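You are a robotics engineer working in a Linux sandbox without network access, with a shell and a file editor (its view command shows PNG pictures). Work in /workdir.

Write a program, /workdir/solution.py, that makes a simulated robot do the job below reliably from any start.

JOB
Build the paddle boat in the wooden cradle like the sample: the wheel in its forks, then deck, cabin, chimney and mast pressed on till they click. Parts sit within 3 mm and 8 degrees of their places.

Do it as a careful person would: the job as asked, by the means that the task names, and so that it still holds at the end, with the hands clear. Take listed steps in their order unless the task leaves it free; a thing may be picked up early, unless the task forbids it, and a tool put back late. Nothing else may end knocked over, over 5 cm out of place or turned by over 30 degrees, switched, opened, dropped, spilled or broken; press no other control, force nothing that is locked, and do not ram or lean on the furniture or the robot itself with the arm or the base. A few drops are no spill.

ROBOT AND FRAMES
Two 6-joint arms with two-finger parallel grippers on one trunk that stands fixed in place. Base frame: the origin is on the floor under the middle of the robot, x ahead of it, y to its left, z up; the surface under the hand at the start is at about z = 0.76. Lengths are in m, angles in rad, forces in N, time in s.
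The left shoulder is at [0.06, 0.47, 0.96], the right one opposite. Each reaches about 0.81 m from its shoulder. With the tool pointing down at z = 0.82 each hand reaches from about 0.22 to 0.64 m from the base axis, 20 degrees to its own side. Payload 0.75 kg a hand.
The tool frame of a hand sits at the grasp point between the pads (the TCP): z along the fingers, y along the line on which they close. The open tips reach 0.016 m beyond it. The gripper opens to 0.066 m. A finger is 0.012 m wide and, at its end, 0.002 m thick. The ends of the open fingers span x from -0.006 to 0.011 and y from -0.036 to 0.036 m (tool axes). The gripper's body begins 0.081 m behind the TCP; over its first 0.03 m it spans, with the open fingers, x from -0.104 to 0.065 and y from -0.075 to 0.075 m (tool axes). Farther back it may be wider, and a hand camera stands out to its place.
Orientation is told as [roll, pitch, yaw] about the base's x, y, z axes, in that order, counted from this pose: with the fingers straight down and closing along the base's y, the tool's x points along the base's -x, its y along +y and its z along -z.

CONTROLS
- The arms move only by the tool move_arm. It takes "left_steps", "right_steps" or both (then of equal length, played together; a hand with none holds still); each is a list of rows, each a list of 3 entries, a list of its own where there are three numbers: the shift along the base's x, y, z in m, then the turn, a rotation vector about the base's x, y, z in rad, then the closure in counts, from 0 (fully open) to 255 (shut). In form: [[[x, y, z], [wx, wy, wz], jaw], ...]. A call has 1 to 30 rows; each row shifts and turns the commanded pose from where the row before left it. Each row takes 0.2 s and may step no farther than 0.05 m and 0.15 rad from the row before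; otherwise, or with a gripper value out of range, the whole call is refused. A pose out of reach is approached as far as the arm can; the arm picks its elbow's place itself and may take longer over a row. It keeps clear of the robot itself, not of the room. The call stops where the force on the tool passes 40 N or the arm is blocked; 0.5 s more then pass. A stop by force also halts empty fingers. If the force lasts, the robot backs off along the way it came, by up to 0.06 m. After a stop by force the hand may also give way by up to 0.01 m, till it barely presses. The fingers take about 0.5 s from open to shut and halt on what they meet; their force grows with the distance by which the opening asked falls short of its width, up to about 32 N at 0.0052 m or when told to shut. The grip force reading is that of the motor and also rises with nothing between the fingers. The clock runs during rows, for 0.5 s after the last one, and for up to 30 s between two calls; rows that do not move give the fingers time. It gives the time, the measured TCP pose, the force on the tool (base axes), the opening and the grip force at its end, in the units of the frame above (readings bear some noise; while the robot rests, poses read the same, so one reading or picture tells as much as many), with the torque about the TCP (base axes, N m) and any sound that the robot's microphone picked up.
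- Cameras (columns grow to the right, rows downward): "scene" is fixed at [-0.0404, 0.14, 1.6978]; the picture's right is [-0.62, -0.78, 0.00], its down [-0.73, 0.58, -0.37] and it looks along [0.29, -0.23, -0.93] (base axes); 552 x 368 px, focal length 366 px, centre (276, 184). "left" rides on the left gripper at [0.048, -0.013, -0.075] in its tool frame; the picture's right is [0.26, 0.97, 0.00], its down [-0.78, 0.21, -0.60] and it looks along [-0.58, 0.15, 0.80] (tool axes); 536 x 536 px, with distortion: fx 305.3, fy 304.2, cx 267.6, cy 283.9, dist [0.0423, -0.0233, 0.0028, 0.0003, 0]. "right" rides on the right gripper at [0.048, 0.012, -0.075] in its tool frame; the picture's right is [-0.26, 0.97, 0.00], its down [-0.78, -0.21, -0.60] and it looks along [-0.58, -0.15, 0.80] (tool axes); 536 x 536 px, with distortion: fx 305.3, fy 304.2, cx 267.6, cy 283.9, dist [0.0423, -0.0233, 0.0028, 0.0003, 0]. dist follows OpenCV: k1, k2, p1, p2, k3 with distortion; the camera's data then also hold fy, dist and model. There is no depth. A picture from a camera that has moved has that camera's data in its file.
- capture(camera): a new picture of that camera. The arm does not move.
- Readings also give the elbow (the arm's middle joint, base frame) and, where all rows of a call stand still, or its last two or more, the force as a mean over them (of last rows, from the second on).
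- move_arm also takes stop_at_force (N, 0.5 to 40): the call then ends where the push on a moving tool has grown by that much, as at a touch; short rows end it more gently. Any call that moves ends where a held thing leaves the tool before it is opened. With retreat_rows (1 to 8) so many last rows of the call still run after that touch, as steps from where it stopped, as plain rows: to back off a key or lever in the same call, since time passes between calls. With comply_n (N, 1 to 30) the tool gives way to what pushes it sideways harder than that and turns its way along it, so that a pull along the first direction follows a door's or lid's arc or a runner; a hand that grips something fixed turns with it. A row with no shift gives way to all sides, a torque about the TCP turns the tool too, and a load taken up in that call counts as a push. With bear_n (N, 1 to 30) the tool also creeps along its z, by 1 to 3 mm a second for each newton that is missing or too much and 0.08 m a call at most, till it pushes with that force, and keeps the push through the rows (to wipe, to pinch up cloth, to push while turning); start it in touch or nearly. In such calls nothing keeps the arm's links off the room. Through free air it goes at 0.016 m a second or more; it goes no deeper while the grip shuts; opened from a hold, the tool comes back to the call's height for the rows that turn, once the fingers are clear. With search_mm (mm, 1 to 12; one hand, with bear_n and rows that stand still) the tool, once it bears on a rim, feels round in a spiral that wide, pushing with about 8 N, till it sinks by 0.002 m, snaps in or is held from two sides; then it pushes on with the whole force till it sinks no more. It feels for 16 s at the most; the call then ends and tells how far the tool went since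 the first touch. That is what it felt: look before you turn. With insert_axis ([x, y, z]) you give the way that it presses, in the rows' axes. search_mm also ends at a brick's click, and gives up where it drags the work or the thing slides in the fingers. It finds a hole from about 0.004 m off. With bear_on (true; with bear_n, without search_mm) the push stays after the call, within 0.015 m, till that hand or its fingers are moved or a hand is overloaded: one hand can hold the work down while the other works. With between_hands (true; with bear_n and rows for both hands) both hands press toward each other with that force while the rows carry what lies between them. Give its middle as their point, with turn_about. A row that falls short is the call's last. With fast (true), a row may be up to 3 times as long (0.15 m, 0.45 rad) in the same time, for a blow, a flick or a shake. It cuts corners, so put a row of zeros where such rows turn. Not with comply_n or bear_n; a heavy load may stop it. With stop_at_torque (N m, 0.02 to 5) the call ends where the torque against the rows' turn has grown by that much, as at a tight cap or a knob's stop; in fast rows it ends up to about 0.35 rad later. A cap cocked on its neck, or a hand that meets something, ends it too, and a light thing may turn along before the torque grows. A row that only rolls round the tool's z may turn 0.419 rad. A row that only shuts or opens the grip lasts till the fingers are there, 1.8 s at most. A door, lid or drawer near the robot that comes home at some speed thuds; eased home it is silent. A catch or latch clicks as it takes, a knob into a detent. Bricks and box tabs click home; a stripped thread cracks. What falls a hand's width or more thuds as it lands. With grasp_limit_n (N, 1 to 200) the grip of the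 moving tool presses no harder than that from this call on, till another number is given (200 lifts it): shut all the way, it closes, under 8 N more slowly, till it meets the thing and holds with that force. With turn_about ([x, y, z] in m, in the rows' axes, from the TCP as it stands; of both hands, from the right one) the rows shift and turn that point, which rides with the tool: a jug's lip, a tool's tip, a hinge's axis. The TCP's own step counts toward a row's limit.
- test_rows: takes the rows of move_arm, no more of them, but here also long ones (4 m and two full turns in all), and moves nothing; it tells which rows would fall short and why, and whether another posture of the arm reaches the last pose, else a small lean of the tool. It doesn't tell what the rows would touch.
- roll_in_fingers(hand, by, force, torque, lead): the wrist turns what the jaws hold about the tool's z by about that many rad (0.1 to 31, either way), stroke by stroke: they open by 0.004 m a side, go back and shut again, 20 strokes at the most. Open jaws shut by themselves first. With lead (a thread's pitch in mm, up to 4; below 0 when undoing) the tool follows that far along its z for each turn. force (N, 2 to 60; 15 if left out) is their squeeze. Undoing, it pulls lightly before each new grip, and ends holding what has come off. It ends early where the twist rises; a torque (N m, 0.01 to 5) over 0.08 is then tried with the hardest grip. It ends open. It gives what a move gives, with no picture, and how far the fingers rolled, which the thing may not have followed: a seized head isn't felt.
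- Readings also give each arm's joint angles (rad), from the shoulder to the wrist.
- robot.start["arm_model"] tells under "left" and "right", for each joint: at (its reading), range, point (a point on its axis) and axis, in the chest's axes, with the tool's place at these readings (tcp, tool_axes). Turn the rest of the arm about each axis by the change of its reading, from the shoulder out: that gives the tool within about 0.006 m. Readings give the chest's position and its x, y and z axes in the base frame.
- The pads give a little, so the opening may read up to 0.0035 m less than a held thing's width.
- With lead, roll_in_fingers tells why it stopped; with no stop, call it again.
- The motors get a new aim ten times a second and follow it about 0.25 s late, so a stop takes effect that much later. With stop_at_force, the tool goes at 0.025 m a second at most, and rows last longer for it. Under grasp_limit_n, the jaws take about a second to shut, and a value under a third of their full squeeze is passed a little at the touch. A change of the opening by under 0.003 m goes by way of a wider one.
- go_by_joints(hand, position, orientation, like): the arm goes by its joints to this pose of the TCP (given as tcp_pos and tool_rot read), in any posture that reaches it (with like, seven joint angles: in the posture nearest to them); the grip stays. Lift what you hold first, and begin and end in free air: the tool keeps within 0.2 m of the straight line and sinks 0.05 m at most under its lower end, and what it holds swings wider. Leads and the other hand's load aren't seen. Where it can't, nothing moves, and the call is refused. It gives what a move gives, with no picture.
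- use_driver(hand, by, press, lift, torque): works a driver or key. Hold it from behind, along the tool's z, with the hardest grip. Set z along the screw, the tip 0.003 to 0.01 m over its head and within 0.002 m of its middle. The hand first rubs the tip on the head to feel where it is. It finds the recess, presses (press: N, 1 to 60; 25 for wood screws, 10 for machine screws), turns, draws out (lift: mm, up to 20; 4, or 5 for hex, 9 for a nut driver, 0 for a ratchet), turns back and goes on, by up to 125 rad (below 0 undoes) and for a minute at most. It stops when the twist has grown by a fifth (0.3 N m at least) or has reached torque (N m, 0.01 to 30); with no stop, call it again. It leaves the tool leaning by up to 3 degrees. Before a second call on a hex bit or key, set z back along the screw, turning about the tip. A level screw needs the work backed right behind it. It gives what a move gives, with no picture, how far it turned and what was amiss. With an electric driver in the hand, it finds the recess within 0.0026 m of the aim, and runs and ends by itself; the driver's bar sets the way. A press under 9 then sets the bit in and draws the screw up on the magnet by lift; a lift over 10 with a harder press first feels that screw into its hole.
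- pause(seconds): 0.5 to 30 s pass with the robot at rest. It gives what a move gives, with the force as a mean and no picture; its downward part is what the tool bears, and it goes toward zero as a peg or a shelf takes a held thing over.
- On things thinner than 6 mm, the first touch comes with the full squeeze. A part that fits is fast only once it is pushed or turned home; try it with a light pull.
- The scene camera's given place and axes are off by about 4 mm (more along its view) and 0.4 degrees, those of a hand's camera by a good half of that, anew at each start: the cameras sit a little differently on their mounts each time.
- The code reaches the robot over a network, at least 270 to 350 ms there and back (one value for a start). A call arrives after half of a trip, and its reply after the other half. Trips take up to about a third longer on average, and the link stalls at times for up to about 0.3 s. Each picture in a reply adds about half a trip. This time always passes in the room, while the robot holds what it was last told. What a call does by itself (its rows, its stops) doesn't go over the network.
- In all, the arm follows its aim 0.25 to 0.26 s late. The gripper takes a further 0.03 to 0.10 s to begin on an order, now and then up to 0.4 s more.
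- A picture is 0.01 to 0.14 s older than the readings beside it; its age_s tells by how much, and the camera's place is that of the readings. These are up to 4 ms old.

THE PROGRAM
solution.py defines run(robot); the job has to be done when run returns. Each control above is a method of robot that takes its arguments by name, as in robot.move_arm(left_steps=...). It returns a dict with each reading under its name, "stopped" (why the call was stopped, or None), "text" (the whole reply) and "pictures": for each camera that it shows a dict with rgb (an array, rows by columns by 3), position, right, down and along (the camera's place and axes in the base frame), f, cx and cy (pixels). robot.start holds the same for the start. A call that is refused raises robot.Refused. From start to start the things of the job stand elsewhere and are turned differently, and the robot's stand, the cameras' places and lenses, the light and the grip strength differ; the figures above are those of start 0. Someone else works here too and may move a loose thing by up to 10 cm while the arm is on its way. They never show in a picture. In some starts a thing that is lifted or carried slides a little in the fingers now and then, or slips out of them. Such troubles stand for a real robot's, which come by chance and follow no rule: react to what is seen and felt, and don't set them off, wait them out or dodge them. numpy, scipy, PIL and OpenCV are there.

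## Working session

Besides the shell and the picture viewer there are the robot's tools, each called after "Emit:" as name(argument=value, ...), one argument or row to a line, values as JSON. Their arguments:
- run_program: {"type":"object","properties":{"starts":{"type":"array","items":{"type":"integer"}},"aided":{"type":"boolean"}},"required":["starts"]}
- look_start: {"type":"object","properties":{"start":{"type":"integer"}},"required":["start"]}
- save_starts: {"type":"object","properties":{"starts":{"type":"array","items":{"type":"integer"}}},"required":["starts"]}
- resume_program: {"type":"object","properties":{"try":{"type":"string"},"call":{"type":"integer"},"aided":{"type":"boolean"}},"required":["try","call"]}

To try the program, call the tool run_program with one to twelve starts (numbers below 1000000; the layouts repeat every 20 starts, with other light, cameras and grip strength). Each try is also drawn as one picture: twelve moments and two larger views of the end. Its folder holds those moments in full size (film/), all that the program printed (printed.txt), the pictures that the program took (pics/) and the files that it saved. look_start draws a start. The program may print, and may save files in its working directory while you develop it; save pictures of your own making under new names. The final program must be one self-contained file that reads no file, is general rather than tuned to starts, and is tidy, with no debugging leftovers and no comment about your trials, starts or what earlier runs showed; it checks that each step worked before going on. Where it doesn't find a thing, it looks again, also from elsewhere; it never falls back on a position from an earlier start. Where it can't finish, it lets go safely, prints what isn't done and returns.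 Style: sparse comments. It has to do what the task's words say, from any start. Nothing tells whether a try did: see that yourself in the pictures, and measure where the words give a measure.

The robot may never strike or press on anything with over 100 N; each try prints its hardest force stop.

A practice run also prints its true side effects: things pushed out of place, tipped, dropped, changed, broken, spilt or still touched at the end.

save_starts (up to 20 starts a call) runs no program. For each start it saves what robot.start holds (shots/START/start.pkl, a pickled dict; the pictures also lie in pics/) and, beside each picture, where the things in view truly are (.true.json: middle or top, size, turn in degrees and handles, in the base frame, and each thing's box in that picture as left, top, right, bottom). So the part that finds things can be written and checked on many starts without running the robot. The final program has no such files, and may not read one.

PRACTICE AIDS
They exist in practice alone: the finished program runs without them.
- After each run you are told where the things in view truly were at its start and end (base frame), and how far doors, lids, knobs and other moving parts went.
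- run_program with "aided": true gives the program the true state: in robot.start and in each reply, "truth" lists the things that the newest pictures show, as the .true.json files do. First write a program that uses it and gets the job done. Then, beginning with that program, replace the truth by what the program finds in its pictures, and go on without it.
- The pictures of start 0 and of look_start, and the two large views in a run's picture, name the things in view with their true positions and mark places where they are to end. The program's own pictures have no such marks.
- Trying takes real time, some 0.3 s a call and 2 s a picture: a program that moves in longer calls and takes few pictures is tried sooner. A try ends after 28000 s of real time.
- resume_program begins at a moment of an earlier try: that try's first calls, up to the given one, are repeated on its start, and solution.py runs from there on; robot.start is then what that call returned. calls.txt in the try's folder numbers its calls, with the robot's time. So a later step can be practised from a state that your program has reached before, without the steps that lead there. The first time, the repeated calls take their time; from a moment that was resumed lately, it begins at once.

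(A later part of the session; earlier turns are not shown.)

```bash
cd /workdir; cat src/e_world.py
```

```text
# ---------------------------------------------------------------- what is where

WORK_AREA = np.array([[170.0, -470], [700, 600]])
OFFSETS = np.diag((np.array([2.0, 1.0, 1.0, 3.5, 2.0, 3.0]) * DEG) ** -2)
# How a part may have slipped in the fingers: down and aside in mm, and turned in degrees.
SLIPS = [(0, 0, 0), (5, 0, 0), (0, 0, 9), (0, 0, -9), (11, 0, 0), (-6, 0, 0), (0, 4, 0), (0, -4, 0), (6, 0, 9),
         (6, 0, -9), (0, 0, 20), (0, 0, -20)]
# How the boat may ride on the cradle's posts: its roll and pitch in degrees.
LISTS = [(0, 0), (7, 0), (-7, 0), (0, 7), (0, -7), (16, 0), (-16, 0)]
SEATED = firmness((0.8, 0.8, 0.3), (0.4, 0.3, 0.6))
CELL = 4.0
BERTH = Shape([box(-92, 92, -40, 40, 0, 60, WOOD)], step=8)
CAMERA_NOISE = np.linalg.inv(firmness(0.25, 0.08))


def sliding_way(hand):
    """The way in which a part slides out between the fingers, in the hand's axes."""
    return unit(hand[2, :3] * (-1, 0, -1))


def depth_kept(view, hand):
    """A firmness along the line of sight, where one picture tells little about a thin part."""
    ray = np.r_[unit(apply(inv(hand), view.pose[:3, 3])), 0, 0, 0]
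    return np.outer(ray, ray) / 0.5 ** 2


class Stay:
    """A spell in which a thing keeps still, with what the hands' cameras saw of it."""

    def __init__(self, T, firm):
        self.pose, self.anchor, self.firm, self.sights = T, T, firm, []


class World:
    def __init__(self, link, arms):
        self.link, self.arms = link, arms
        self.parts = make_parts()
        self.hull, self.wheel, self.deck, self.cabin, self.chimney, self.mast = self.parts
        self.cradle = Thing("cradle", cradle_shape(), [WOOD], spins=2)
        self.rack = Thing("rack", rack_shape(), [WOOD], spins=2)
        self.sample = Thing("sample", sample_shape(self.parts), [p.colours[0] for p in self.parts])
        self.things = [self.sample, self.cradle, self.rack] + self.parts
        self.boat, self.stays = None, []
        self.feet, self.table = np.zeros((0, 2)), None

    @property
    def adrift(self):
        """Whether the boat is out of its place; it is then one loose part."""
        return self.boat is not None and not self.boat.in_place

    def placed(self, but=()):
        things = [t for t in self.things if not t.in_place] + [self.boat] if self.adrift else self.things
        return [t for t in things if t.pose is not None and t not in but]

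    def home(self, part):
        return (self.cradle if part.name == "hull" else self.boat or self.cradle).pose @ part.home

    # -------- calibration

    def begin_stay(self, thing, T):
        """Notes that the thing now keeps still at about T; if it lies flat, its height and tilt are known."""
        firm = firmness(30, 20)
        for R, level in itertools.product(thing.rests, (TABLE, TABLE + PLATE)):
            flat = thing.resting(turn_onto(T[:3, :3] @ R[2], UP) @ T[:3, :3], *thing.middle(T)[:2], level)
            off = gap(flat, T)
            if np.abs(R[2]).max() > 0.9999 and abs(off[2]) < 2 and norm(off[3:]) < 3 * DEG:
                T, firm = flat, firmness((30, 30, 0.6), (0.3, 0.3, 20))
                break
        thing.pose, thing.stay = T, Stay(T, firm)
        self.stays.append(thing.stay)

    def note(self, thing, view, fit):
        axes = both_ways(view.pose)
        seen = inv(view.pose) @ fit.pose
        spread = np.linalg.inv(0.4 * axes.T @ fit.info @ axes + firmness(50, 30))
        noise = lever(seen[:3, 3]) @ CAMERA_NOISE @ lever(seen[:3, 3]).T
        if thing.round:
            spread[3:, 3:] += np.outer(seen[:3, 2], seen[:3, 2])
        thing.stay.sights.append((view.arm, view.q, seen, np.linalg.inv(spread + noise)))

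    def adjust(self, rounds=3):
        """Finds the joints' offsets and the things' poses that agree best with all that was seen."""
        stays = [s for s in self.stays if s.sights]
        for turn in range(rounds):
            n = 24 + 6 * len(stays)
            H, g = np.zeros((n, n)), np.zeros(n)

            def add(index, J, weight, r):
                H[np.ix_(index, index)] += J.T @ weight @ J
                g[index] += J.T @ weight @ r

            for k, arm in enumerate(self.arms):
                J = arm.jacobian(arm.at, arm.tcp[:3, 3])[:3] / 10
                add(12 * k + np.arange(6), np.eye(6), OFFSETS + J.T @ J, arm.offsets)
                add(12 * k + np.arange(6, 12), np.eye(6), firmness(0.7, 0.15), gap(inv(TIPS) @ arm.tool, np.eye(4)))
            for k, stay in enumerate(stays):
                own = 24 + 6 * k + np.arange(6)
                add(own, np.eye(6), stay.firm, gap(stay.pose, stay.anchor))
                for arm, q, seen, weight in stay.sights:
                    hand = arm.hand(q)
                    T, axes = hand @ arm.mount @ seen, both_ways(hand @ arm.mount)
                    r, weight = gap(T, stay.pose), axes @ weight @ axes.T
                    J = np.c_[arm.jacobian(q, T[:3, 3]), lever(T[:3, 3] - hand[:3, 3]) @ both_ways(hand), -np.eye(6)]
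                    doubt = 1 + (r @ weight @ r / 25 if turn >= rounds - 3 else 0)
                    add(np.r_[12 * self.arms.index(arm) + np.arange(12), own], J, weight / doubt, r)
            d = -np.linalg.solve(H, g)
            for k, arm in enumerate(self.arms):
                arm.offsets = arm.offsets + d[12 * k:12 * k + 6]
                arm.tool = arm.tool @ nudged(np.eye(4), d[12 * k + 6:12 * k + 12])
            for k, stay in enumerate(stays):
                stay.pose = nudged(stay.pose, d[24 + 6 * k:30 + 6 * k])
        for thing in self.things + [self.boat]:
            if thing and thing.stay:
                thing.pose = thing.stay.pose
        self.move_with_boat()

    def calibrate(self, arm, views):
        """Finds the cradle in each view, however far the arm is from its readings, and then the arm's offsets."""
        cradle, pairs = self.cradle, []
        for view in views:
            starts = [cradle.pose] + [T for _, T in self.candidates(view, cradle, cradle.middle(), 80)[:1]]
            starts = [T @ S for T in starts for S in cradle.twins]
            fits = [Fit([view], cradle.shape, T, firmness(20, 4), (30, 22, 15, 10, 7, 5, 3, 2)) for T in starts]
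            ends = [[f for f in fits if (f.pose[:3, 0] @ cradle.pose[:3, 0] > 0) == same] for same in (True, False)]
            pairs.append([max(end, key=lambda f: f.share + f.inner) for end in ends])
        pairs = [(view, pair) for view, pair in zip(views, pairs) if max(f.share for f in pair) > 0.5]
        if len(pairs) < 3:
            return False
        k = 0
        if cradle.stay is None:
            k = int(sum(b.share + b.inner - a.share - a.inner for _, (a, b) in pairs) > 0)
            self.begin_stay(cradle, cradle.pose @ cradle.twins[k])
        before = list(cradle.stay.sights)
        for view, pair in pairs:
            self.note(cradle, view, pair[k])
        self.adjust(6)
        cradle.stay.sights = before
        good = [self.refit(cradle, arm.place_view(view), adjust=False) is not None for view in views]
        self.adjust()
        return sum(good) >= 3

    # -------- seeing

    def in_front(self, thing):
        """The shapes that may hide a thing, with their poses."""
        own = [p for p in self.parts if thing is self.boat and p.in_place and p is not self.wheel]
        others = [(t.shape, t.pose) for t in self.placed(own + [thing]) if t.stay or t.in_place or t is self.sample]
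        return others + [(a.held.shape, a.hand() @ a.grip) for a in self.arms if a.held not in (None, thing)]

    def hidden(self, view, thing):
        """The pixels that tell nothing about a thing: fingers, arms, and other things of its colours."""
        own = sum(view.likeness(c) for c in thing.colours) > 0.5
        dark = (view.likeness(BLACK) > 0.5) & (view.blind == 0)
        if BLACK in thing.colours:
            r = 15 * view.f[0] / max(view.pose[2, 3] - TABLE - 38, 60)
            dark = grown(grown(~dark, r) == 0, r + 2) > 0
        out = (view.blind > 0) | dark
        for other in self.placed([thing]):
            labels = view.paint(other.shape.solids, other.pose)
            margin = (4 if other.stay else 8) * view.pixels_per_mm(other.middle())
            out |= grown(np.isin(labels, np.add(thing.colours, 1)), min(margin, 25)) > 0
            if other is self.sample or other.in_place:
                out |= (labels > 0) & ~own
        return out

    def candidates(self, view, thing, near=None, within=60.0):
        """Scored poses for the thing in one view, best first."""
        hidden, out = self.hidden(view, thing), []
        for spot, seed in blobs(view, thing, hidden, TABLE + 10):
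            for level, under in self.levels(thing):
                point = view.on_level([view.pixels(spot)], level + 10)[0]
                if not ((point[:2] > WORK_AREA[0]) & (point[:2] < WORK_AREA[1])).all():
                    continue
                if under and (np.abs(apply(inv(under.pose), point) - under.shape.middle)
                              > under.shape.high - under.shape.middle + 14)[:2].any():
                    continue
                if near is None or norm(point[:2] - near[:2]) < within:
                    out += guesses(view, thing, point, seed, hidden, level, 2 if near is None else None)
        return sorted(out, key=lambda t: -t[0])

    def levels(self, thing):
        """The heights on which a thing may lie, each with what it would lie on."""
        out = [(TABLE, None)]
        if thing.grips and self.cradle.pose is not None:
            out.append((TABLE + PLATE, self.cradle))
            if self.boat and not self.adrift:
                out.append((TABLE + PLATE + (DECK_TOP if self.deck.in_place else RIM), self.boat))
        return out

    def likely_poses(self, thing, views):
        """Rough poses for the thing, the one that most views agree on first."""
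        least = 0.25 if thing.grips else 0.4
        groups = [[(s, T, thing.middle(T)) for s, T in self.candidates(view, thing) if s > least] for view in views]

        def support(candidate):
            return candidate[0] + sum(max([s for s, _, p in group if norm(p - candidate[2]) < 22], default=0)
                                      for group in groups)

        out = []
        for _, T, p in sorted(sum(groups, []), key=support, reverse=True):
            if all(norm(p - thing.middle(S)) > 45 for S in out):
                out.append(T)
        return out

    def locate_roughly(self, thing, views):
        thing.pose, thing.stay = next(iter(self.likely_poses(thing, views)), None), None

    def scene(self):
        """A picture from the fixed camera, which is placed by the cradle once that is known."""
        for arm in self.arms:
            self.park(arm)
        return self.place_scene(View(self.link.picture("scene")))

    def place_scene(self, view):
        cradle = self.cradle
        if cradle.stay:
            for _, T in self.candidates(view, cradle, cradle.middle(), 70)[:1]:
                start = shift(*(cradle.middle(T) - cradle.middle())) @ cradle.pose
                fit = Fit([view], cradle.shape, start, firmness((8, 8, 2), (0.1, 0.1, 0.5)), (4, 3, 2))
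                if fit.share > 0.5:
                    view.pose = cradle.pose @ inv(fit.pose) @ view.pose
        return view

    def agreement(self, view, thing, T):
        """How well the thing at T covers its colour in the view, and the share of it that is in sight."""
        if apply(inv(view.pose), thing.middle(T))[2] < 30 or not view.within(view.pixels(thing.middle(T)), -60):
            return 0.0, 0.0
        hidden, own = self.hidden(view, thing), view.paint(thing.shape.solids, T) > 0
        seed = sum((spot for _, spot in blobs(view, thing, hidden, thing.middle(T)[2]) if spot[own].any()), own)
        return Patch(view, thing, thing.middle(T), hidden, seed).overlap(T)

    def identify(self, thing, views, within=60.0):
        """Finds how the thing lies from close views of where it is thought to be."""
        near = thing.middle()
        starts = [thing.pose] + [T for view in views for _, T in self.candidates(view, thing, near, within)[:7]]
        others, best, tried = self.in_front(thing), None, []
        for T in starts:
            if any(self.alike(thing, T, S, 3, 10) for S in tried):
                continue
            tried.append(T)
            fit = Fit(views, thing.shape, T, firmness(5, 12 if thing is self.mast else 5), (10, 7, 5, 3, 2), others)
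            if fit.count < 20 or fit.share < 0.35:
                continue
            each = [Fit([view], thing.shape, fit.pose, firmness(1, 0.7), (4, 3, 2), others) for view in views]
            share = sum(f.count for f in each) / max(sum(f.expected for f in each), 1)
            cover = [self.agreement(view, thing, f.pose) for view, f in zip(views, each)]
            overlap = sum(a * b for a, b in cover) / max(sum(b for _, b in cover), 0.3)
            usual = thing is not self.mast and abs(fit.pose[2, 2] - thing.rests[0][2, 2]) < 0.2
            score = share + overlap + 0.4 * np.mean([f.inner for f in each]) + 0.12 * usual
            dbg2("    guess", np.round(thing.middle(fit.pose)), np.round(fit.pose[2, :3], 2), fit.share, share, overlap, [round(f.inner, 2) for f in each], score)
            if share > 0.55 and overlap > 0.5 and (best is None or score > best[0]):
                best = score, fit.pose
        if best is None:
            return False
        self.begin_stay(thing, best[1])
        for view in views:
            self.refit(thing, view, adjust=False)
        self.adjust()
        return bool(thing.stay.sights)

    @staticmethod
    def alike(thing, A, B, mm, degrees):
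        if thing.round:
            ends = angle_between(A[:3, 2], B[:3, 2])
            turn = min(ends, np.pi - ends) if thing.name == "wheel" else ends
        else:
            turn = min(norm(gap(A @ S, B)[3:]) for S in thing.twins)
        return norm(thing.middle(A) - thing.middle(B)) < mm and turn < degrees * DEG

    def refit(self, thing, view, adjust=True, reaches=(6, 4, 3, 2)):
        """Measures a still thing anew. Gives its pose as it is for the hand just now, or None if it is not there."""
        fit = Fit([view], thing.shape, thing.pose, firmness(3, 3), reaches, self.in_front(thing))
        if fit.count < 14 or fit.share < 0.55:
            return None
        self.note(thing, view, fit)
        if not adjust:
            return fit.pose
        back = inv(view.pose)
        self.adjust(2)
        view.arm.place_view(view)
        info = 0.4 * fit.info
        off = gap(view.pose @ back @ fit.pose, thing.pose)
        return nudged(thing.pose, np.linalg.solve(info + firmness(0.4, 0.3), info @ off))

    def trued(self, view):
        """The view, placed so that it shows the cradle just where that is known to be."""
        T = self.refit(self.cradle, view.arm.place_view(view))
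        if T is not None:
            view.pose = self.cradle.pose @ inv(T) @ view.pose
        return view

    def base(self, view):
        """The pose of the boat, or of the empty cradle, as the view shows it; None if too little of it is seen."""
        T = self.refit(self.cradle, view)
        return self.refit(self.boat, view) if self.boat and self.boat.in_place else T

    def grow_boat(self, T):
        """Makes one thing of the parts that are fitted; it is at about T."""
        firm = [p for p in self.parts if p.in_place and p is not self.wheel]
        self.boat = Thing("hull", joined([(p.shape, p.home) for p in firm]), [p.colours[0] for p in firm],
                          home=np.eye(4), grips=boat_grips())
        self.boat.in_place = True
        self.settle_boat(T)

    def settle_boat(self, T=None):
        """Notes that the boat was touched and now keeps still."""
        self.boat.pose = self.boat.pose if T is None else T
        self.boat.stay = Stay(self.boat.pose, SEATED)
        self.stays.append(self.boat.stay)
        self.move_with_boat()

    def move_with_boat(self):
        for part in self.parts:
            if part.in_place and not self.adrift:
                part.pose, part.stay = self.boat.pose @ part.home, None

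    def shed(self):
        """Takes it that the part fitted last has come off the boat, which is out of its place."""
        last = [part for part in self.parts if part.in_place][-1]
        last.in_place, last.clicked, last.pose, self.boat = False, False, None, None
        if last is not self.hull:
            self.grow_boat(self.cradle.pose)
            self.boat.in_place, self.boat.pose, self.boat.stay = False, None, None

    def seated(self, views):
        """Measures the boat in trued views. Tells whether it sits in the cradle, for all that they show."""
        boat, seat, others = self.boat, self.cradle.pose, self.in_front(self.boat)
        if not views or self.on_cradle(self.deck):
            return True
        fit = Fit(views, boat.shape, seat, SEATED, (5, 3, 2), others)
        if fit.share < 0.8:
            starts = [seat @ pose(rot_x(a * DEG) @ rot_y(b * DEG), (-b, 0, abs(a + b) / 2)) for a, b in LISTS]
            loose = max((Fit(views, boat.shape, T, firmness(4, 5), (12, 8, 5, 3, 2), others) for T in starts),
                        key=lambda f: f.merit)
            fit = loose if loose.merit > fit.merit + 0.2 * fit.expected else fit
        dbg("  seat", mmdeg(gap(inv(seat) @ fit.pose, np.eye(4))), fit.share, fit.count)
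        self.settle_boat(fit.pose)
        return fit.expected < 100 or (fit.share > 0.5 and self.alike(boat, fit.pose, seat, 2.8, 3))

    def fit_held(self, views, part, hand, T, firm, others):
        """Fits a part that is at about T; firm holds about the hand's fingertips."""
        to_part = lever(T[:3, 3] - hand[:3, 3]) @ both_ways(hand)
        spread = to_part @ np.linalg.inv(firm) @ to_part.T
        spread[3:, 3:] += (part is self.mast) * (12 * DEG) ** 2 * np.outer(T[:3, 2], T[:3, 2])
        return Fit(views, part.shape, T, np.linalg.inv(spread), (16, 11, 7, 5, 3, 2), others)

    def seek_held(self, views, part, hand, T, firm, others):
        """The best fit of a part that may have slid or turned in the hand."""
        down = sliding_way(hand)
        starts = [hand @ pose(rot_y(degrees * DEG), mm * down + aside * cross(Y, down)) @ inv(hand) @ T
                  for mm, aside, degrees in SLIPS]
        if part is self.mast:
            starts[1:1] = [T @ pose(rot_z(degrees * DEG)) for degrees in (18, -18, 40, -40)]
        fits = []
        for S in starts:
            fits.append(self.fit_held(views, part, hand, S, firm, others))
            if fits[-1].share > 0.86 and (part is not self.mast or len(fits) > 4):
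                break

        def slip(fit):
            roll = abs(heading(inv(T) @ fit.pose)) / DEG * (part is self.mast)
            return norm(part.middle(fit.pose) - part.middle(T)) + 0.6 * roll

        # Of fits that are about as good, the one with the least slip is the likeliest.
        return max(fits, key=lambda f: f.merit - 0.006 * f.expected * slip(f))

    def measure_grip(self, arm, views):
        """Finds how the part sits in the fingers; the first view is the hand's own. Tells whether it is there."""
        part, hand = arm.held, arm.hand(views[0].q)
        down = np.r_[sliding_way(hand), 0, 0, 0]
        spread = np.linalg.inv(firmness((0.8, 0.6, 0.8) if len(views) == 1 else 2.5, (2, 3, 2)))
        firm = np.linalg.inv(spread + 2.5 ** 2 * np.outer(down, down))
        if len(views) == 1 and part in (self.chimney, self.mast):
            firm += depth_kept(views[0], hand)
        fit = self.seek_held(views, part, hand, hand @ arm.taken, firm, self.in_front(part))
        if fit.share < 0.55 or fit.count < 14:
            return False
        arm.grip = inv(hand) @ fit.pose
        if len(views) > 1 or not self.alike(part, arm.grip, arm.taken, 2.5, 6):
            dbg("  slid" if len(views) == 1 else "  watched", mmdeg(gap(arm.grip, arm.taken)), fit.share)
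            arm.taken = arm.grip
        return True

    # -------- room

    def room(self, shape, T, but=()):
        """The gap between a shape at T and the things on the table."""
        return min([distance(shape, T, t.shape, t.pose) for t in self.placed(but)], default=30.0)

    def on_cradle(self, part):
        """Whether a loose part lies where the boat is to be built."""
        if part.pose is None or part.in_place:
            return False
        return distance(part.shape, part.pose, BERTH, self.cradle.pose) < 1

    def note_table(self, views):
        """Maps the bare table: what is pale in the views and lies among the things that stand on it."""
        size = ((WORK_AREA[1] - WORK_AREA[0]) / CELL).astype(int)
        cells = np.stack(np.meshgrid(*map(np.arange, size), indexing="ij"), -1)
        ground = np.dstack([WORK_AREA[0] + CELL * cells, np.full(size, TABLE)])
        pale, seen = np.zeros(size), np.zeros(size)
        for view in views:
            uv = view.pixels(ground)
            free = view.within(uv) & (sample(view.blind, uv) == 0)
            hsv = sample(view.hsv, uv)
            pale += free & (hsv[..., 1] < 0.22) & (hsv[..., 2] > 0.4)
            seen += free
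        feet = np.concatenate([apply(t.pose, t.shape.corners) for t in self.placed()])
        self.feet = np.r_[self.feet, feet[:, 1::-1]]
        among, known = np.zeros(size, np.uint8), np.zeros(size, np.uint8)
        cv2.fillConvexPoly(among, cv2.convexHull(((self.feet - WORK_AREA[0, ::-1]) / CELL).astype(np.int32)), 1)
        for thing in self.placed():
            corners = (apply(thing.pose, thing.shape.corners)[:, :2] - WORK_AREA[0]) / CELL
            cv2.fillConvexPoly(known, cv2.convexHull(corners[:, ::-1].astype(np.int32)), 1)
        bare = cv2.medianBlur(((pale > 0.4 * seen) | (grown(known, 12 / CELL) > 0)).astype(np.uint8), 5)
        self.table = cv2.distanceTransform(bare & grown(among, 10 / CELL), cv2.DIST_L2, 3) * CELL

    def is_bare(self, part, T):
        cells = ((apply(T, part.shape.corners)[:, :2] - WORK_AREA[0]) / CELL).astype(int)
        cells = np.clip(cells, 0, np.subtract(self.table.shape, 1))
        return self.table[cells[:, 0], cells[:, 1]].min() > 8 and self.room(part.shape, T, [part]) > 12

    def bare_spots(self, part):
        """Places for the part's middle on the bare table, each with the room there is round it."""
        out, least = [], min(part.shape.high - part.shape.low) / 2 + 14
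        others = self.placed([part])
        for x, y in itertools.product(*(np.arange(*WORK_AREA[:, k], 25.0) for k in (0, 1))):
            spare = self.table[tuple((((x, y) - WORK_AREA[0]) / CELL).astype(int))]
            for t in others if spare > least else ():
                local = apply(inv(t.pose), (x, y, TABLE + 8))
                spare = min(spare, norm(local - np.clip(local, t.shape.low, t.shape.high)))
            if spare > least:
                out.append((x, y, spare - least))
        return out

    def gaps(self, arm, H, opening, but=()):
        """The gaps from the hand at H, with what it holds, to the things and the other hand, and to the table."""
        shapes = [(hand_shape(round(opening)), H)] + ([(arm.held.shape, H @ arm.grip)] if arm.held else [])
        other = self.other(arm)
        theirs = [(hand_shape(round(other.width)), other.hand())]
        theirs += [(other.held.shape, other.hand() @ other.grip)] if other.held else []
        least = min(min([self.room(s, T, but)] + [distance(s, T, *o) for o in theirs]) for s, T in shapes)
        return least, min(apply(T, s.corners)[:, 2].min() for s, T in shapes) - TABLE

    def other(self, arm):
        return self.arms[1 - self.arms.index(arm)]

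    def route(self, arm, goal, opening):
        """Readings through which the arm gets to the goal with room to spare, as low as it can."""
        def spare(q):
            things, table = self.gaps(arm, arm.hand(q), opening)
            return min(things, table - 18)

        start = arm.q
        ends = [(arm.hand(q)[:3, 3], spare(q) - 1.5) for q in (start, goal)]

        def clear(a, b, margin):
            step = gap(arm.hand(a), arm.hand(b))
            n = int(norm(step[:3]) / (margin + 1) + norm(step[3:]) / 0.15) + 2
            for k in sorted(range(1, n + 1), key=lambda k: abs(k - n / 2)):
                q = a + (b - a) * k / n
                tip = arm.hand(q)[:3, 3]
                if spare(q) < min([margin] + [least + max(norm(tip - p) - 10, 0) * margin / 70 for p, least in ends]):
                    return False
            return True

        def risen(q):
            ups = [q + k * LIFT for k in (0.06, 0.12, 0.2, 0.3, 0.42)]
            ups += [arm.solve(shift(z=z) @ arm.hand(q)) for z in (45, 100)]
            return [q] + [up for up in ups if up is not None and arm.allows(up)]

        ups = sorted(itertools.product(risen(start), risen(goal)), key=lambda ab: sum(arm.hand(q)[2, 3] for q in ab))
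        for margin in (17, 7):
            upright = functools.cache(lambda a, b: a == b or clear(np.array(a), np.array(b), margin))
            for a, b in ups:
                if upright(tuple(start), tuple(a)) and upright(tuple(b), tuple(goal)) and clear(a, b, margin):
                    return [leg for leg in ((start, a), (a, b), (b, goal)) if norm(leg[0] - leg[1]) > 1e-6]
        return None

    def travel(self, arm, H, opening=None):
        goal = arm.solve(H)
        legs = None if goal is None else self.route(arm, goal, max(arm.width, opening or 0))
        if legs is None:
            raise Trouble("there is no free way for the hand")
        if opening is not None:
            arm.jaw = jaw_counts(opening)
        arm.follow([q for a, b in legs for q in arm.eased(a, b, 30 if arm.held else 40)] or [goal])

    def park(self, arm):
        H = pose(attitude(-0.5 * arm.sign), (300, 400 * arm.sign, TABLE + 230))
        if norm(arm.hand()[:3, 3] - H[:3, 3]) > 40:
            self.travel(arm, H, None if arm.held else 66)

    def viewpoint(self, arm, point, reach, before=(), but=(), spread=False, leans=(-30, -15, 0, 15, 30)):
        """A pose from which the hand's camera sees the point well, unlike the poses before."""
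        ray = arm.mount[:3, :3] @ unit([0, -0.46, 1])
        facing = np.arctan2(*(point - arm.shoulder)[1::-1])
        found = []
        for turn, lean, far in itertools.product(range(-150, 151, 30), leans, (1, 1.25)):
            R = attitude(facing + turn * DEG, lean * DEG)
            H = pose(R, point - R @ (arm.mount[:3, 3] + ray * reach * far))
            q = arm.solve(H)
            if q is None or apply(H, (0, 0, -216))[2] < TABLE + 165:
                continue
            cost = 0.5 * arm.strain(q) + 0.15 * norm(q - arm.q) + 2 * (far - 1) + 0.3 * (1 + (R @ ray)[2]) / 0.2
            for B in before:
                cost += 3 * max(0, 1 - angle_between(R @ ray, B[:3, :3] @ ray) / (42 * DEG))
                cost += spread * 2 * max(0, 1 - norm(gap(H, B)[3:]) / (75 * DEG))
            found.append((cost, H))
        other = self.other(arm)
        screens = [(t.shape, inv(t.pose), -8) for t in self.placed(but) if t is self.sample or t.in_place]
        screens.append((hand_shape(round(other.width)), inv(other.hand()), 0))
        for _, H in sorted(found, key=lambda t: t[0]):
            eye = (H @ arm.mount)[:3, 3]
            blocked = any(shape.first_hit(apply(back, eye), apply(back, [point]), margin)[0][0] < 0.9
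                          for shape, back, margin in screens)
            things, table = self.gaps(arm, H, 66)
            if not blocked and things > 22 and table > 45 and self.route(arm, arm.solve(H), 66) is not None:
                return H
        return None

    def views_of(self, arm, point, reach, count, but=(), spread=False, before=()):
        self.park(self.other(arm))
        poses, views = list(before), []
        for _ in range(count):
            H = self.viewpoint(arm, point, reach, poses, but, spread)
            if H is not None:
                self.travel(arm, H, 66)
                poses.append(H)
                views.append(arm.view())
        return views

    def nearest_arm(self, point):
        return min(self.arms, key=lambda a: norm(point - a.shoulder) + 1000 * (a.held is not None))
```

```bash
cd /workdir; cat src/b_parts.py; cat dev/st.py; cat dev/log.py
```

```text
# ---------------------------------------------------------------- the things

RED, GREEN, YELLOW, BLUE, ORANGE, PURPLE, WOOD, BLACK = range(8)
# hue, its spread below and above, least saturation
HUES = {RED: (0, 22, 10, 0.25), GREEN: (133, 33, 28, 0.22), YELLOW: (47, 7, 19, 0.33), BLUE: (218, 17, 20, 0.24),
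        ORANGE: (19, 8, 6, 0.27), PURPLE: (272, 25, 28, 0.2), WOOD: (33, 8, 8, 0.28)}
TABLE = 760.0
PLATE = 10.0
# The boat's frame: x towards the bow, origin in the middle of the hull's bottom.
OUTLINE = np.array([[-40.4, -27], [34.7, -27], [61, -17.8], [79.5, 0], [61, 17.8], [34.7, 27], [-40.4, 27]])
RIM, DECK_TOP, SLOT_X, SLOT_Z = 27.8, 33.7, -63.6, 18.7
CHIMNEY_X, CABIN_X, MAST_X = -25.5, 10.65, 48.8


def hull_shape():
    inner = inset(OUTLINE, 2.65)
    solids = [loft(at_height(inset(OUTLINE, 3.15), 0), at_height(OUTLINE, 5.3), RED)]
    solids += [prism([OUTLINE[k - 1], OUTLINE[k], inner[k], inner[k - 1]], 5.3, RIM, RED) for k in range(7)]
    for y0, y1 in ((27, 21.25), (-27, -21.25)):
        solids.append(box(-79.5, -40.4, y0, y1, 8.0, SLOT_Z, RED))
        for end, way in ((-79.5, -1), (-40.4, 1)):
            x = SLOT_X + 3.4 * way
            side = [(end, SLOT_Z), (x, SLOT_Z), (x, RIM - 1.6), (x + 1.6 * way, RIM), (end, RIM)]
            solids.append(loft([(x, y0, z) for x, z in side], [(x, y1, z) for x, z in side], RED))
    return Shape(solids, step=2.5)


def deck_shape():
    plug = inset(OUTLINE, 3.0)
    solids = [prism(OUTLINE, -5.3, 0, YELLOW), prism(plug, -10.6, -5.3, YELLOW),
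              loft(at_height(inset(OUTLINE, 5.1), -12.7), at_height(plug, -10.6), YELLOW),
              box(-79.5, -40.4, 21.3, 27, -5.3, 0, YELLOW), box(-79.5, -40.4, -27, -21.3, -5.3, 0, YELLOW)]
    socket = at_height(rectangle(CABIN_X - 10.76, CABIN_X + 10.76, -8.66, 8.66), 0)
    holes = [ring_edges(4.6, 0, CHIMNEY_X), ring_edges(3.6, 0, MAST_X), loop_edges(socket)]
    return Shape(solids, [(edges, YELLOW) for edges in holes], step=2.5)


def wheel_shape():
    solids = [blank(cylinder(16.8, -15.3, 15.3, GREEN))]
    for s in (1, -1):
        solids += [cylinder(19.1, s * 15.3, s * 17.3, GREEN), cylinder(6.4, s * 17.3, s * 19.9, GREEN),
                   cylinder(2.4, s * 19.9, s * 28, GREEN)]
    return Shape(solids, step=1.5)


def cabin_shape():
    plug, windows = rectangle(-10.1, 10.1, -8.2, 8.2), []
    for k, s in itertools.product(range(4), (1, -1)):
        out, half = ((18, 15.8), (15.8, 18))[k % 2]
        a, b, low, high = 0.178 * half, 0.855 * half, 8.3, 20.0
        lines = [[(out, s * (a + 2), z), (out, s * (b - 2), z)] for z in (low, high)]
        lines += [[(out, s * y, low + 2), (out, s * y, high - 2)] for y in (a, b)]
        windows.append((np.array(lines) @ rot_z(k * np.pi / 2).T, BLUE))
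    return Shape([rounded(box(-18, 18, -15.8, 15.8, 0, 26.9, BLUE), 0.8),
                  rounded(box(-20, 20, -18, 18, 26.9, 29.5, BLUE), 0.8),
                  prism(plug, -3.8, 0, BLUE),
                  loft(at_height(inset(plug, 1.5), -5.8), at_height(plug, -3.8), BLUE)], windows, 1.5)


def chimney_shape():
    return Shape([cylinder(8.75, 0, 30.3, ORANGE), cylinder(9.3, 30.3, 38.3, BLACK),
                  cylinder(3.4, -5.5, 0, ORANGE)], step=1.2)


def mast_shape():
    flag = [(0, 36.6), (-26.2, 47.6), (0, 58.6)]
    return Shape([cylinder(3.2, 2.7, 60.4, PURPLE), cylinder(5.5, 0, 2.7, PURPLE), cylinder(2.6, -5.5, 0, PURPLE),
                  loft([(x, -0.8, z) for x, z in flag], [(x, 0.8, z) for x, z in flag], PURPLE)], step=1.2)


def cradle_shape():
    def post(x, y, degrees, half):
        side = [(0, 0), (8.7, 0), (8.7, 14.1), (4.5, 14.1), (0, 9.6)]
        solid = loft([(u, -half, z) for u, z in side], [(u, half, z) for u, z in side], WOOD)
        return solid.moved(pose(rot_z(degrees * DEG), (x, y, 0)))

    solids, marks = [box(-95.3, 99.1, -44.8, 44.8, -PLATE, 0, WOOD)], []
    for s in (1, -1):
        solids += [post(-31.6, s * 27.9, s * 90, 6.8), post(26.3, s * 27.9, s * 90, 6.8),
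                   post(-80.5, s * 24, 180, 4.85), post(70.5, s * 9.6, s * 47, 5.8)]
        marks += [(ring_edges(3.2, 0.3, x, s * y, 12), WOOD) for x, y in ((-60.3, 37), (86.8, 35))]
    return Shape(solids, marks, step=2.5)


def rack_shape():
    holes = [(ring_edges(4.5, 0, -25.1), WOOD), (ring_edges(3.6, 0, 25.1), WOOD)]
    return Shape([box(-45.1, 45.1, -17.9, 17.9, -13.6, 0, WOOD)], holes, step=2.5)


def finger_solids(width):
    """The fingers in the hand's frame, whose origin lies between their tips."""
    solids = []
    for s in (1, -1):
        tip, near, far = s * width / 2, s * (width / 2 + 6), s * (width / 2 + 28.6)
        wedge = loft(at_height(rectangle(-26.8, 17.2, near, far), -61.3),
                     at_height(rectangle(-4.95, 5, tip, tip + s * 1.8), 0), BLACK)
        wedge.edges = wedge.edges[4:]
        knuckle = cylinder(8, 2.8, 23.5, BLACK).moved(pose(rot_x(-s * np.pi / 2), (23, near, -73)))
        solids += [wedge, blank(knuckle), blank(box(-28, 24, near + 2.5 * s, far, -97, -61.3, BLACK))]
    return solids


@functools.cache
def hand_shape(width):
    """The fingers, their rail, the camera, the motor and the wrist."""
    body = [(-28, 22, -76, 76, -128, -97), (20, 63, -28, 28, -115, -84), (-108, -25, -42, 42, -160, -97),
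            (-35, 30, -35, 35, -250, -128)]
    return Shape(finger_solids(width) + [box(*sides, BLACK) for sides in body], step=5)


class Grip:
    """A way to hold a part: the hand's pose in the part's frame and the opening to come with."""

    def __init__(self, point, closing, coming, width, opening, fits, cost=0.0):
        y, z = unit(closing), unit(coming)
        self.pose = pose(np.c_[cross(y, z), y, z], point)
        self.width, self.opening, self.fits, self.cost = width, opening, fits, cost


def grips_about(closing, degrees, point, width, opening, fits, beyond=0.0, cost=0.0):
    """Grips from above the part, tilted about the closing line, with the camera on either side."""
    out = []
    for a in degrees:
        coming = rot(unit(closing) * a * DEG) @ -UP
        tips = np.array(point, float) + beyond * coming
        out += [Grip(tips, s * np.array(closing), coming, width, opening, fits, cost) for s in (1, -1)]
    return out


X, Y = np.eye(3)[:2]
TILTS = (0, 10, -10, 20, -20, 30, -30, 40, -40)
UNDER = (180, 160, -160, 140, -140)
ASIDE = (90, -90, 70, -70, 110, -110)


def hull_grips():
    out = grips_about(Y, TILTS, (-3, 0, 15), 53.1, 66, True)
    for x in (-25, 20):
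        out += grips_about(Y, UNDER, (x, 0, 13), 53.1, 66, False)
        out += grips_about(Y, (0, 20, -20), (x, 0, 15), 53.1, 66, False)
        out += [Grip((x, s * 17, 13.8), k * UP, -s * Y, 27, 46, False, 1) for s in (1, -1) for k in (1, -1)]
    return out


def boat_grips():
    return [g for x in (0, -20, 20) for g in grips_about(Y, TILTS[:7], (x, 0, 17), 53.1, 66, True, cost=abs(x) / 30)]


def deck_grips():
    out = []
    for x in (0, -25, 22):
        out += grips_about(Y, TILTS, (x, 0, -4.3), 53.1, 66, True, cost=abs(x) / 50)
        out += grips_about(Y, UNDER, (x, 0, -1.8), 53.1, 66, False)
    return out


def wheel_grips():
    return [Grip((-13, 0, 0), UP, X, 33.8, 50, True)] + grips_about(Y, (0, 25), (0, 0, 10), 37, 58, False)


def cabin_grips():
    out = []
    for closing, width, cost in ((Y, 31.6, 0), (X, 36, 0.2)):
        out += grips_about(closing, TILTS, (0, 0, 9), width, width + 22, True, cost=cost)
        out += grips_about(closing, ASIDE + UNDER + (55, -55), (0, 0, 11), width - 0.5, width + 22, False)
    return out


def chimney_grips():
    return (grips_about(Y, (0, 10, 20, 30, 40), (0, 0, 21), 17.4, 40, True)
            + grips_about(Y, (90, 70, 110), (0, 0, 10), 17.4, 36, False, beyond=4)
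            + grips_about(Y, (180, 160), (0, 0, 12), 17.4, 40, False))


def mast_grips():
    out = grips_about(Y, TILTS[:7], (0, 0, 48), 6, 26, True)
    for a in range(0, 180, 6):
        for z, cost in ((21, 0), (14.5, 0.4), (27, 0.3), (31, 0.7)):
            out += grips_about(rot_z(a * DEG) @ X, ASIDE[:4], (0, 0, z), 6, 22, False, beyond=2.6, cost=cost)
    return out


class Thing:
    """Something on the table. downs are the directions in its own frame in which it can lie."""

    def __init__(self, name, shape, colours, downs=(-UP,), home=None, grips=(), spins=1, ends=1):
        self.name, self.shape, self.colours = name, shape, colours
        self.rests = [turn_onto(unit(d), -UP) for d in downs]
        self.home, self.grips = home, grips
        self.twins = [pose(rot_x(np.pi * e) @ rot_z(2 * np.pi * k / spins)) for e in range(ends) for k in range(spins)]
        self.round = spins > 2
        self.pose = None
        self.stay = None
        self.in_place = self.clicked = False

    def middle(self, T=None):
        return apply(self.pose if T is None else T, self.shape.middle)

    def shun(self, held):
        """Makes the grips like one that has missed less welcome."""
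        for grip in self.grips:
            if norm(grip.pose[:3, 3] - held[:3, 3]) < 5 and abs(grip.pose[:3, 1] @ held[:3, 1]) > 0.9:
                grip.cost += 2

    def resting(self, R, x, y, level):
        """The pose with this turn in which its middle is over x, y and it stands on the level."""
        middle = R @ self.shape.middle
        return pose(R, (x - middle[0], y - middle[1], level - (self.shape.corners @ R[2]).min()))


def make_parts():
    """The parts in the order in which they are fitted."""
    on_deck = [shift(x, 0, DECK_TOP + z) for x, z in ((0, 0), (CABIN_X, 0.4), (CHIMNEY_X, 0), (MAST_X, 0))]
    cabin_downs = (-UP, UP, (1, 0, -0.08), (0, 1, -0.08), (0.58, 0, -0.81), (0, 0.6, -0.8))
    mast_downs = [(-np.sin(a * DEG), np.cos(a * DEG), 0.04) for a in (6, 174, -40, -90, -140, 35, 145)]
    mast_downs.append((-0.917, 0, -0.4))
    return [
        Thing("hull", hull_shape(), [RED], (-UP, UP, Y, -Y), np.eye(4), hull_grips()),
        Thing("wheel", wheel_shape(), [GREEN], (X, (0.54, 0, -0.84)),
              pose(rot_x(np.pi / 2), (SLOT_X, 0, SLOT_Z + 2.4)), wheel_grips(), 36, 2),
        Thing("deck", deck_shape(), [YELLOW], (-UP, UP), on_deck[0], deck_grips()),
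        Thing("cabin", cabin_shape(), [BLUE], cabin_downs, on_deck[1], cabin_grips(), 2),
        Thing("chimney", chimney_shape(), [ORANGE, BLACK], (-UP, (1, 0, -0.016), UP), on_deck[2],
              chimney_grips(), 24),
        Thing("mast", mast_shape(), [PURPLE], mast_downs, on_deck[3], mast_grips())]


def sample_shape(parts):
    stand = Shape([box(-70.7, 70.7, -27.6, 27.6, -20.5, 0, WOOD)])
    return joined([(p.shape, p.home) for p in parts] + [(stand, np.eye(4))], 2.5)
"""python st.py RUN "range(a,b)" size cols [full]: draws the fits that the run itself made"""
from k import *
def restore(L,n=None,state=None):
    s=state or next(x for x in L['notes'] if x['kind']=='state' and x['n']==n)
    job=Job(Still(L)); W=job.world; W.table=s['table']
    job.link.reading=next((r for name,_,r in L['log'][:s['at']][::-1] if name!='capture' and not isinstance(r,str)),L['start'])
    for t in W.things:
        t.pose,stay,t.in_place=s['things'][t.name]
        if stay: t.stay=Stay(t.pose,firmness(.5,.3)); W.stays.append(t.stay)
    if s['boat'] is not None: W.grow_boat(s['boat']); W.boat.in_place=not s.get('adrift')
    for a in W.arms:
        for k_,v in s['arms'][a.side].items(): setattr(a,k_,v)
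        a.held=next((p for p in W.parts if p.name==a.held),None)
    return job
def view_of(L,n,job=None):
    job=job or restore(L,n); i,c,p,r=shots(L)[n]
    if c=='scene': v=View(p)
    else:
        old=job.link.reading; job.link.reading=r; v=job.arms[c=='right'].view(p); job.link.reading=old
    v.n=n; return v
PARTS=make_parts(); _B={}
SH={p.name:p.shape for p in PARTS}; SH.update(cradle=cradle_shape(),rack=rack_shape(),sample=sample_shape(PARTS))
def shape_of(name,f):
    if name!='boat': return SH.get(name)
    key=tuple(f['boat_parts'])
    if key not in _B: _B[key]=joined([(p.shape,p.home) for p in PARTS if p.colours[0] in key])
    return _B[key]
def others_of(f): return [(shape_of(n,f),S) for n,S in f['others'] if n]
def fits(L,**k): return [f for f in L['notes'] if f['kind']=='fit' and f['name'] and all(f[a]==b for a,b in k.items())]
def show(L,pics,size=300,cols=5,full=False,only=None):
    ims=[]
    for n in pics:
        if n>=len(shots(L)): break
        last={}; v=view_of(L,n)
        for f in fits(L):
            for m,P in f['views']:
                if m==n and (only is None or f['name'] in only):
                    o=last.get(f['name'])
                    if not o or f['caller']!=o[0]['caller'] or f['share']>=o[0]['share']: last[f['name']]=(f,P)
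        lines=[]
        for f,P in last.values():
            v.pose=P; lines.append(Fit.outline(v,shape_of(f['name'],f),f['pose'],others_of(f)).match(2.5))
        ims.append(draw_lines(v,lines,size,text=f'{n} '+' '.join(f"{k_[:3]} {f['share']:.2f}/{f['count']}" for k_,(f,_) in last.items()),box=(0,0,v.width,v.height) if full or not last else None))
    save(ims,cols)
if __name__=='__main__':
    a=sys.argv; show(load(a[1]),eval('list('+a[2]+')'),int(a[3]),int(a[4]),'full' in a,[x for x in a[5:] if x!='full'] or None)


# ---- dev logging
import pickle as _pickle, time as _time, traceback as _tb
np.set_printoptions(precision=2, suppress=True, linewidth=200)
LOG = []
import io as _io
_DBG = _io.StringIO()
NOTES = []
def note(kind, **k):
    NOTES.append(dict(kind=kind, at=len(LOG), **k))
def dbg(*a):
    a = [x for x in a if x is not None]
    if a: print(f'[{len(LOG)}/{sum(l[0] == "capture" for l in LOG)}]', *[round(float(x), 2) if isinstance(x, (float, np.floating)) else x for x in a], file=_DBG, flush=True)
def mmdeg(g): return np.round(g / [1, 1, 1, DEG, DEG, DEG], 1)
def dbg2(*a): pass
class Recorder:
    def __init__(self, robot):
        self._r, self.start, self.Refused = robot, robot.start, robot.Refused
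    def __getattr__(self, name):
        def f(**k):
            try:
                r = getattr(self._r, name)(**k)
            except self.Refused as e:
                LOG.append((name, k, str(e))); raise
            LOG.append((name, k, {**r, 'pictures': {c: {a: b for a, b in p.items() if a != 'rgb'} for c, p in (r.get('pictures') or {}).items()}}))
            return r
        return f
_send = Arm.send
def _logged_send(self, aims, **o):
    q0, a0 = self.q, self.aim
    out = _send(self, aims, **o)
    note('send', side=self.side, q0=q0, aim0=a0, aims=aims, q=self.q, held=self.held and self.held.name, options=o)
    return out
Arm.send = _logged_send
_run = run
def run(robot):
    t = _time.time()
    try:
        rec = Recorder(robot); _run(rec)
    except BaseException:
        _tb.print_exc(file=__import__('sys').stdout)
    finally:
        if type(robot).__name__ != 'Replay':
            _pickle.dump(dict(start=rec.start, first=robot.start, log=LOG, notes=NOTES), open('log.pkl', 'wb'))
        open('dbg.txt', 'w').write(_DBG.getvalue())
        print('calls', len(LOG), 'pictures', sum(l[0] == 'capture' for l in LOG), 'real', round(_time.time() - t), 'cpu', round(_time.process_time()))
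_JOB = []
_ji = Job.__init__
def _job_init(self, robot):
    _ji(self, robot); _JOB.append(self)
Job.__init__ = _job_init
def _npic(): return sum(l[0] == 'capture' for l in LOG)
def _snapshot():
    W = _JOB[-1].world
    return dict(things={t.name: (t.pose, t.stay is not None, t.in_place) for t in W.things}, boat=W.boat and W.boat.pose,
                boat_parts=W.boat and W.boat.colours, table=W.table, feet=W.feet, snaps=W.link.snaps, pops=W.link.pops, pressed=_JOB[-1].pressed, skew=_JOB[-1].skew, adrift=W.adrift, clicked={t.name: t.clicked for t in W.things}, surveyed=_JOB[-1].surveyed,
                stays=[(st.pose, st.anchor, st.firm, [(a.side, q, se, w) for a, q, se, w in st.sights], next(('boat' if t is W.boat else t.name for t in W.things + [W.boat] if t and t.stay is st), None)) for st in W.stays],
                arms={a.side: dict(offsets=a.offsets, tool=a.tool, mount=a.mount, grip=a.grip, taken=a.taken, held=a.held and a.held.name, aim=a.aim, jaw=a.jaw) for a in W.arms})
_pic = Link.picture
def _logged_picture(self, camera):
    note('state', n=_npic(), **_snapshot())
    p = _pic(self, camera); p['n'] = _npic() - 1
    return p
Link.picture = _logged_picture
_vi = View.__init__
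def _view_init(self, p):
    _vi(self, p); self.n = p.get('n', -1)
View.__init__ = _view_init
_fi = Fit.__init__
def _name(shape):
    W = _JOB[-1].world
    return 'boat' if W.boat and W.boat.shape is shape else next((t.name for t in W.things if t.shape is shape), None)
def _fit_init(self, views, shape, T, firm, reaches=(8, 5, 3, 2), others=()):
    _fi(self, views, shape, T, firm, reaches, others)
    note('fit', caller=__import__('sys')._getframe(1).f_code.co_name, name=_name(shape), views=[(v.n, v.pose) for v in views], start=T, firm=firm,
         reaches=reaches, others=[(_name(s), S) for s, S in others], pose=self.pose, share=self.share, count=self.count, inner=self.inner,
         boat_parts=_JOB[-1].world.boat and _JOB[-1].world.boat.colours)
Fit.__init__ = _fit_init
_tr = Trouble.__init__
def _trouble_init(self, *a):
    _tr(self, *a)
    dbg('!!', *a)
    if _JOB: note('trouble', why=a, n=_npic(), stack=_tb.format_stack(limit=6), **_snapshot())
Trouble.__init__ = _trouble_init
_step = Job.step
def _logged_step(self):
    note('step', n=_npic(), **_snapshot())
    return _step(self)
Job.step = _logged_step
def revive(job, s):
    W = job.world; W.table = s['table']; W.feet = s['feet']; W.link.snaps = s.get('snaps', s.get('latched')); W.link.pops = s.get('pops', 0); job.pressed = s.get('pressed'); job.skew = s.get('skew', 0.0); job.surveyed = s['surveyed']
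    for t in W.things: t.pose, _, t.in_place = s['things'][t.name]; t.clicked = s.get('clicked', {}).get(t.name, t.in_place)
    if s['boat'] is not None: W.grow_boat(s['boat']); W.boat.in_place = not s.get('adrift')
    W.stays = []
    for P, A, firm, sights, name in s['stays']:
        st = Stay(A, firm); st.pose = P; st.sights = [(W.arms[a == 'right'], q, se, w) for a, q, se, w in sights]; W.stays.append(st)
        for t in W.things + [W.boat]:
            if t and ('boat' if t is W.boat else t.name) == name: t.stay = st
    for a in W.arms:
        for k, v in s['arms'][a.side].items(): setattr(a, k, v)
        a.held = next((p for p in W.parts if p.name == a.held), None)
def resume_from(run_name, at, then=None):
    def _run2(robot):
        L = _pickle.load(open('/workdir/runs/' + run_name + '/log.pkl', 'rb'))
        now, robot.start = robot.start, L['start']
        job = Job(robot); job.link.reading = now
        revive(job, next(x for x in L['notes'] if x['kind'] in ('step', 'state') and x['at'] == at))
        (then or Job.build)(job)
    globals()['_run'] = _run2
```

```bash
cd /workdir/dev; ls ../runs/034_start103/pics | head -5; ls ../runs/034_start103; python st.py 034_start103 "[2,3,4,5,15,16,17,80,81,82,83,84]" 400 4 full; cat t6.py; cat k.py
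```

```text
000_left.json
000_left.png
000_right.json
000_right.png
000_scene.json
calls.txt
dbg.txt
film
film.png
log.pkl
pics
printed.txt
solution.py
from k import *
class R:
    def __init__(s,n): s.start=start(n)
def true_world(n):
    r=R(n); link=Link(r); arms=[Arm(link,s) for s in('left','right')]; W=World(link,arms); T=truth(n); v=View(r.start['pictures']['scene'])
    b=np.array(T['boat']['centre'])*1000; Rz=rot_z(-np.pi/2)
    W.sample.pose=W.sample.resting(Rz,b[0],b[1],TABLE); W.cradle.pose=pose(Rz,(b[0]-130,b[1]-63.5,770)); W.rack.pose=pose(Rz,(b[0]-80,b[1]-302,773.6))
    W.locate_roughly(W.rack,[v]) or setattr(W.rack,'pose',pose(Rz,(b[0]-80,b[1]-302,773.6)))
    for p in W.parts:
        if p.name not in T: W.locate_roughly(p,[v]); continue
        t=T[p.name]; c=np.array(t['centre'])*1000
        R0=p.rests[1 if p is W.chimney and t['tilt']>45 else 0]
        if p in(W.mast,W.wheel):
            cs=W.candidates(v,p,c,50)
            Rr=cs[0][1][:3,:3] if cs and p is W.wheel else rot_z(heading(cs[0][1]@inv(pose(R0))) if cs else 0)@R0
        else: Rr=rot_z(t['yaw']*DEG)@R0
        p.pose=p.resting(Rr,c[0],c[1],t['foot_top_z'][0]*1000 if p is not W.mast else (770 if c[2]>771 else 760))
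    W.note_table([v]); W.table[:]=np.maximum(W.table,0)
    return W
def say(w): return f"{w.arm.side[0]}{np.degrees(np.arccos(-w.hand[2,2])):.0f}/{w.arm.solve(w.hand)[2]:.1f}"
if __name__=='__main__':
  for n in eval(sys.argv[1]):
    W=true_world(n); out=[]; t0=time.time()
    def do(p,aside=False):
        for k in range(3):
            try: pl=Planner(W,p).plan(aside)
            except Trouble as e: out.append(p.name[:2]+' FAIL'); break
            out.append(f"{p.name[:2]} {say(pl.pick)}{'~' if pl.meeting else '>'}{say(pl.end)}{'' if pl.end.final else '_'}({pl.cost:.1f})")
            p.pose=pl.end.pose
            if aside: return
            if pl.end.final: break
        p.pose=W.home(p); p.in_place=True
    for p in W.parts[1:]:
        if p.pose is not None and W.on_cradle(p): do(p,True)
    for p in W.parts:
        if p.pose is not None: do(p)
    print(n,np.round(W.cradle.pose[:2,3]),' '.join(out),f'{time.time()-t0:.0f}s',flush=True)
import glob,os,pickle,json,sys,time
for _f in sorted(glob.glob('/workdir/src/*.py')):
    exec(compile(open(_f).read(),_f,'exec'))
sys.path.insert(0,'/workdir/dev')
from zoom import tile
np.set_printoptions(precision=1,suppress=True,linewidth=200)
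def draw(view,items,size=None,s=3,pad=15,box=None,others=(),text=None):
    lines=[Fit.outline(view,shape,T,list(others)+[o for o in items if o[0] is not shape]).match(2.5) for shape,T in items]
    return draw_lines(view,lines,size,s,pad,box,text)
def draw_lines(view,lines,size=None,s=3,pad=15,box=None,text=None):
    uv=np.concatenate([l.uv for l in lines]+[np.zeros((0,2))])
    if not len(uv): uv=np.array([[100.,100],[400,300]])
    lo=np.maximum(uv.min(0)-pad,0).astype(int); hi=np.minimum(uv.max(0)+pad,[view.width,view.height]).astype(int)
    if box is not None: lo,hi=np.array(box[:2]),np.array(box[2:])
    if size: s=size/max(hi-lo)
    im=cv2.resize(np.ascontiguousarray(view.raw[lo[1]:hi[1],lo[0]:hi[0]]),None,fx=s,fy=s,interpolation=cv2.INTER_CUBIC)
    for line in lines:
      for u,r,w,o in zip(line.uv,line.rim,line.weight,line.offset):
        q=(u-lo+.5)*s-.5; good=w>0.1 and abs(o)<1.2
        col=((0,255,255) if r else (255,255,255)) if good else ((255,0,255) if r else (0,0,0))
        cv2.circle(im,(int(q[0]*4),int(q[1]*4)),4 if s>1.5 else 2,col,-1,cv2.LINE_AA,2)
    if text: cv2.putText(im,text,(3,12),0,0.42,(0,0,0),3); cv2.putText(im,text,(3,12),0,0.42,(255,255,0),1)
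    return im
def save(ims,cols,name='/workdir/pics/z.png'): cv2.imwrite(name,tile(ims,cols)[...,::-1])
def start(n): return pickle.load(open(f'/workdir/shots/{n}/start.pkl','rb'))
def truth(n):
    T={}
    for c in('scene','left','right'):
        for t in json.load(open(f'/workdir/shots/{n}/pics/000_{c}.true.json'))['things']: T[t['name'].split()[-1]]=t
    return T
def load(run):
    d=(glob.glob(f'/workdir/runs/{run}')+glob.glob(f'/workdir/runs/{run}*'))[0]; L=pickle.load(open(d+'/log.pkl','rb')); L['dir']=d
    files=[f for f in sorted(glob.glob(d+'/pics/*.png'),key=lambda f:int(os.path.basename(f).split('_')[0])) if not os.path.basename(f).startswith('000')]
    caps=[(k['camera'],r) for n,k,r in L['log'] if n=='capture']
    if len(files)>len(caps): files=[f for f in files if True][len(files)-len(caps):] if all(c in f for f,(c,_) in zip(files[len(files)-len(caps):],caps)) else files[:len(caps)]
    for f,(c,r) in zip(files,caps):
        assert c in f
        r['pictures'][c]['rgb']=np.ascontiguousarray(cv2.imread(f)[...,::-1])
    return L
def shots(L):
    """(index, camera, picture, reading) of each capture"""
    out=[]; r=L['start']
    for i,(n,k,rep) in enumerate(L['log']):
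        if n=='capture': out.append((i,k['camera'],rep['pictures'][k['camera']],r))
        elif not isinstance(rep,str): r=rep
    return out
class Still:
    def __init__(s,L): s.start=L['start']
def residuals(W,thing=None):
    for st in W.stays:
        if thing is not None and st is not thing.stay: continue
        for arm,q,seen,w in st.sights:
            C=arm.hand(q)@arm.mount; r=gap(C@seen,st.pose); A=both_ways(C)
            print('  ',arm.side[0],np.round(r[:3],2),np.round(r[3:]/DEG,2),'chi2 %.1f'%(r@A@w@A.T@r))
np.set_printoptions(precision=2)
LOG=[]
def dbg(*a):
    a=[x for x in a if x is not None]
    if a and os.environ.get('DBG'): print(*[round(float(x),2) if isinstance(x,(float,np.floating)) else x for x in a])
def mmdeg(g): return np.round(g/[1,1,1,DEG,DEG,DEG],1)
if os.path.exists('/workdir/pics/z.png'): os.remove('/workdir/pics/z.png')

def dbg2(*a):
    if os.environ.get('DBG')=='2': dbg(*a)
```

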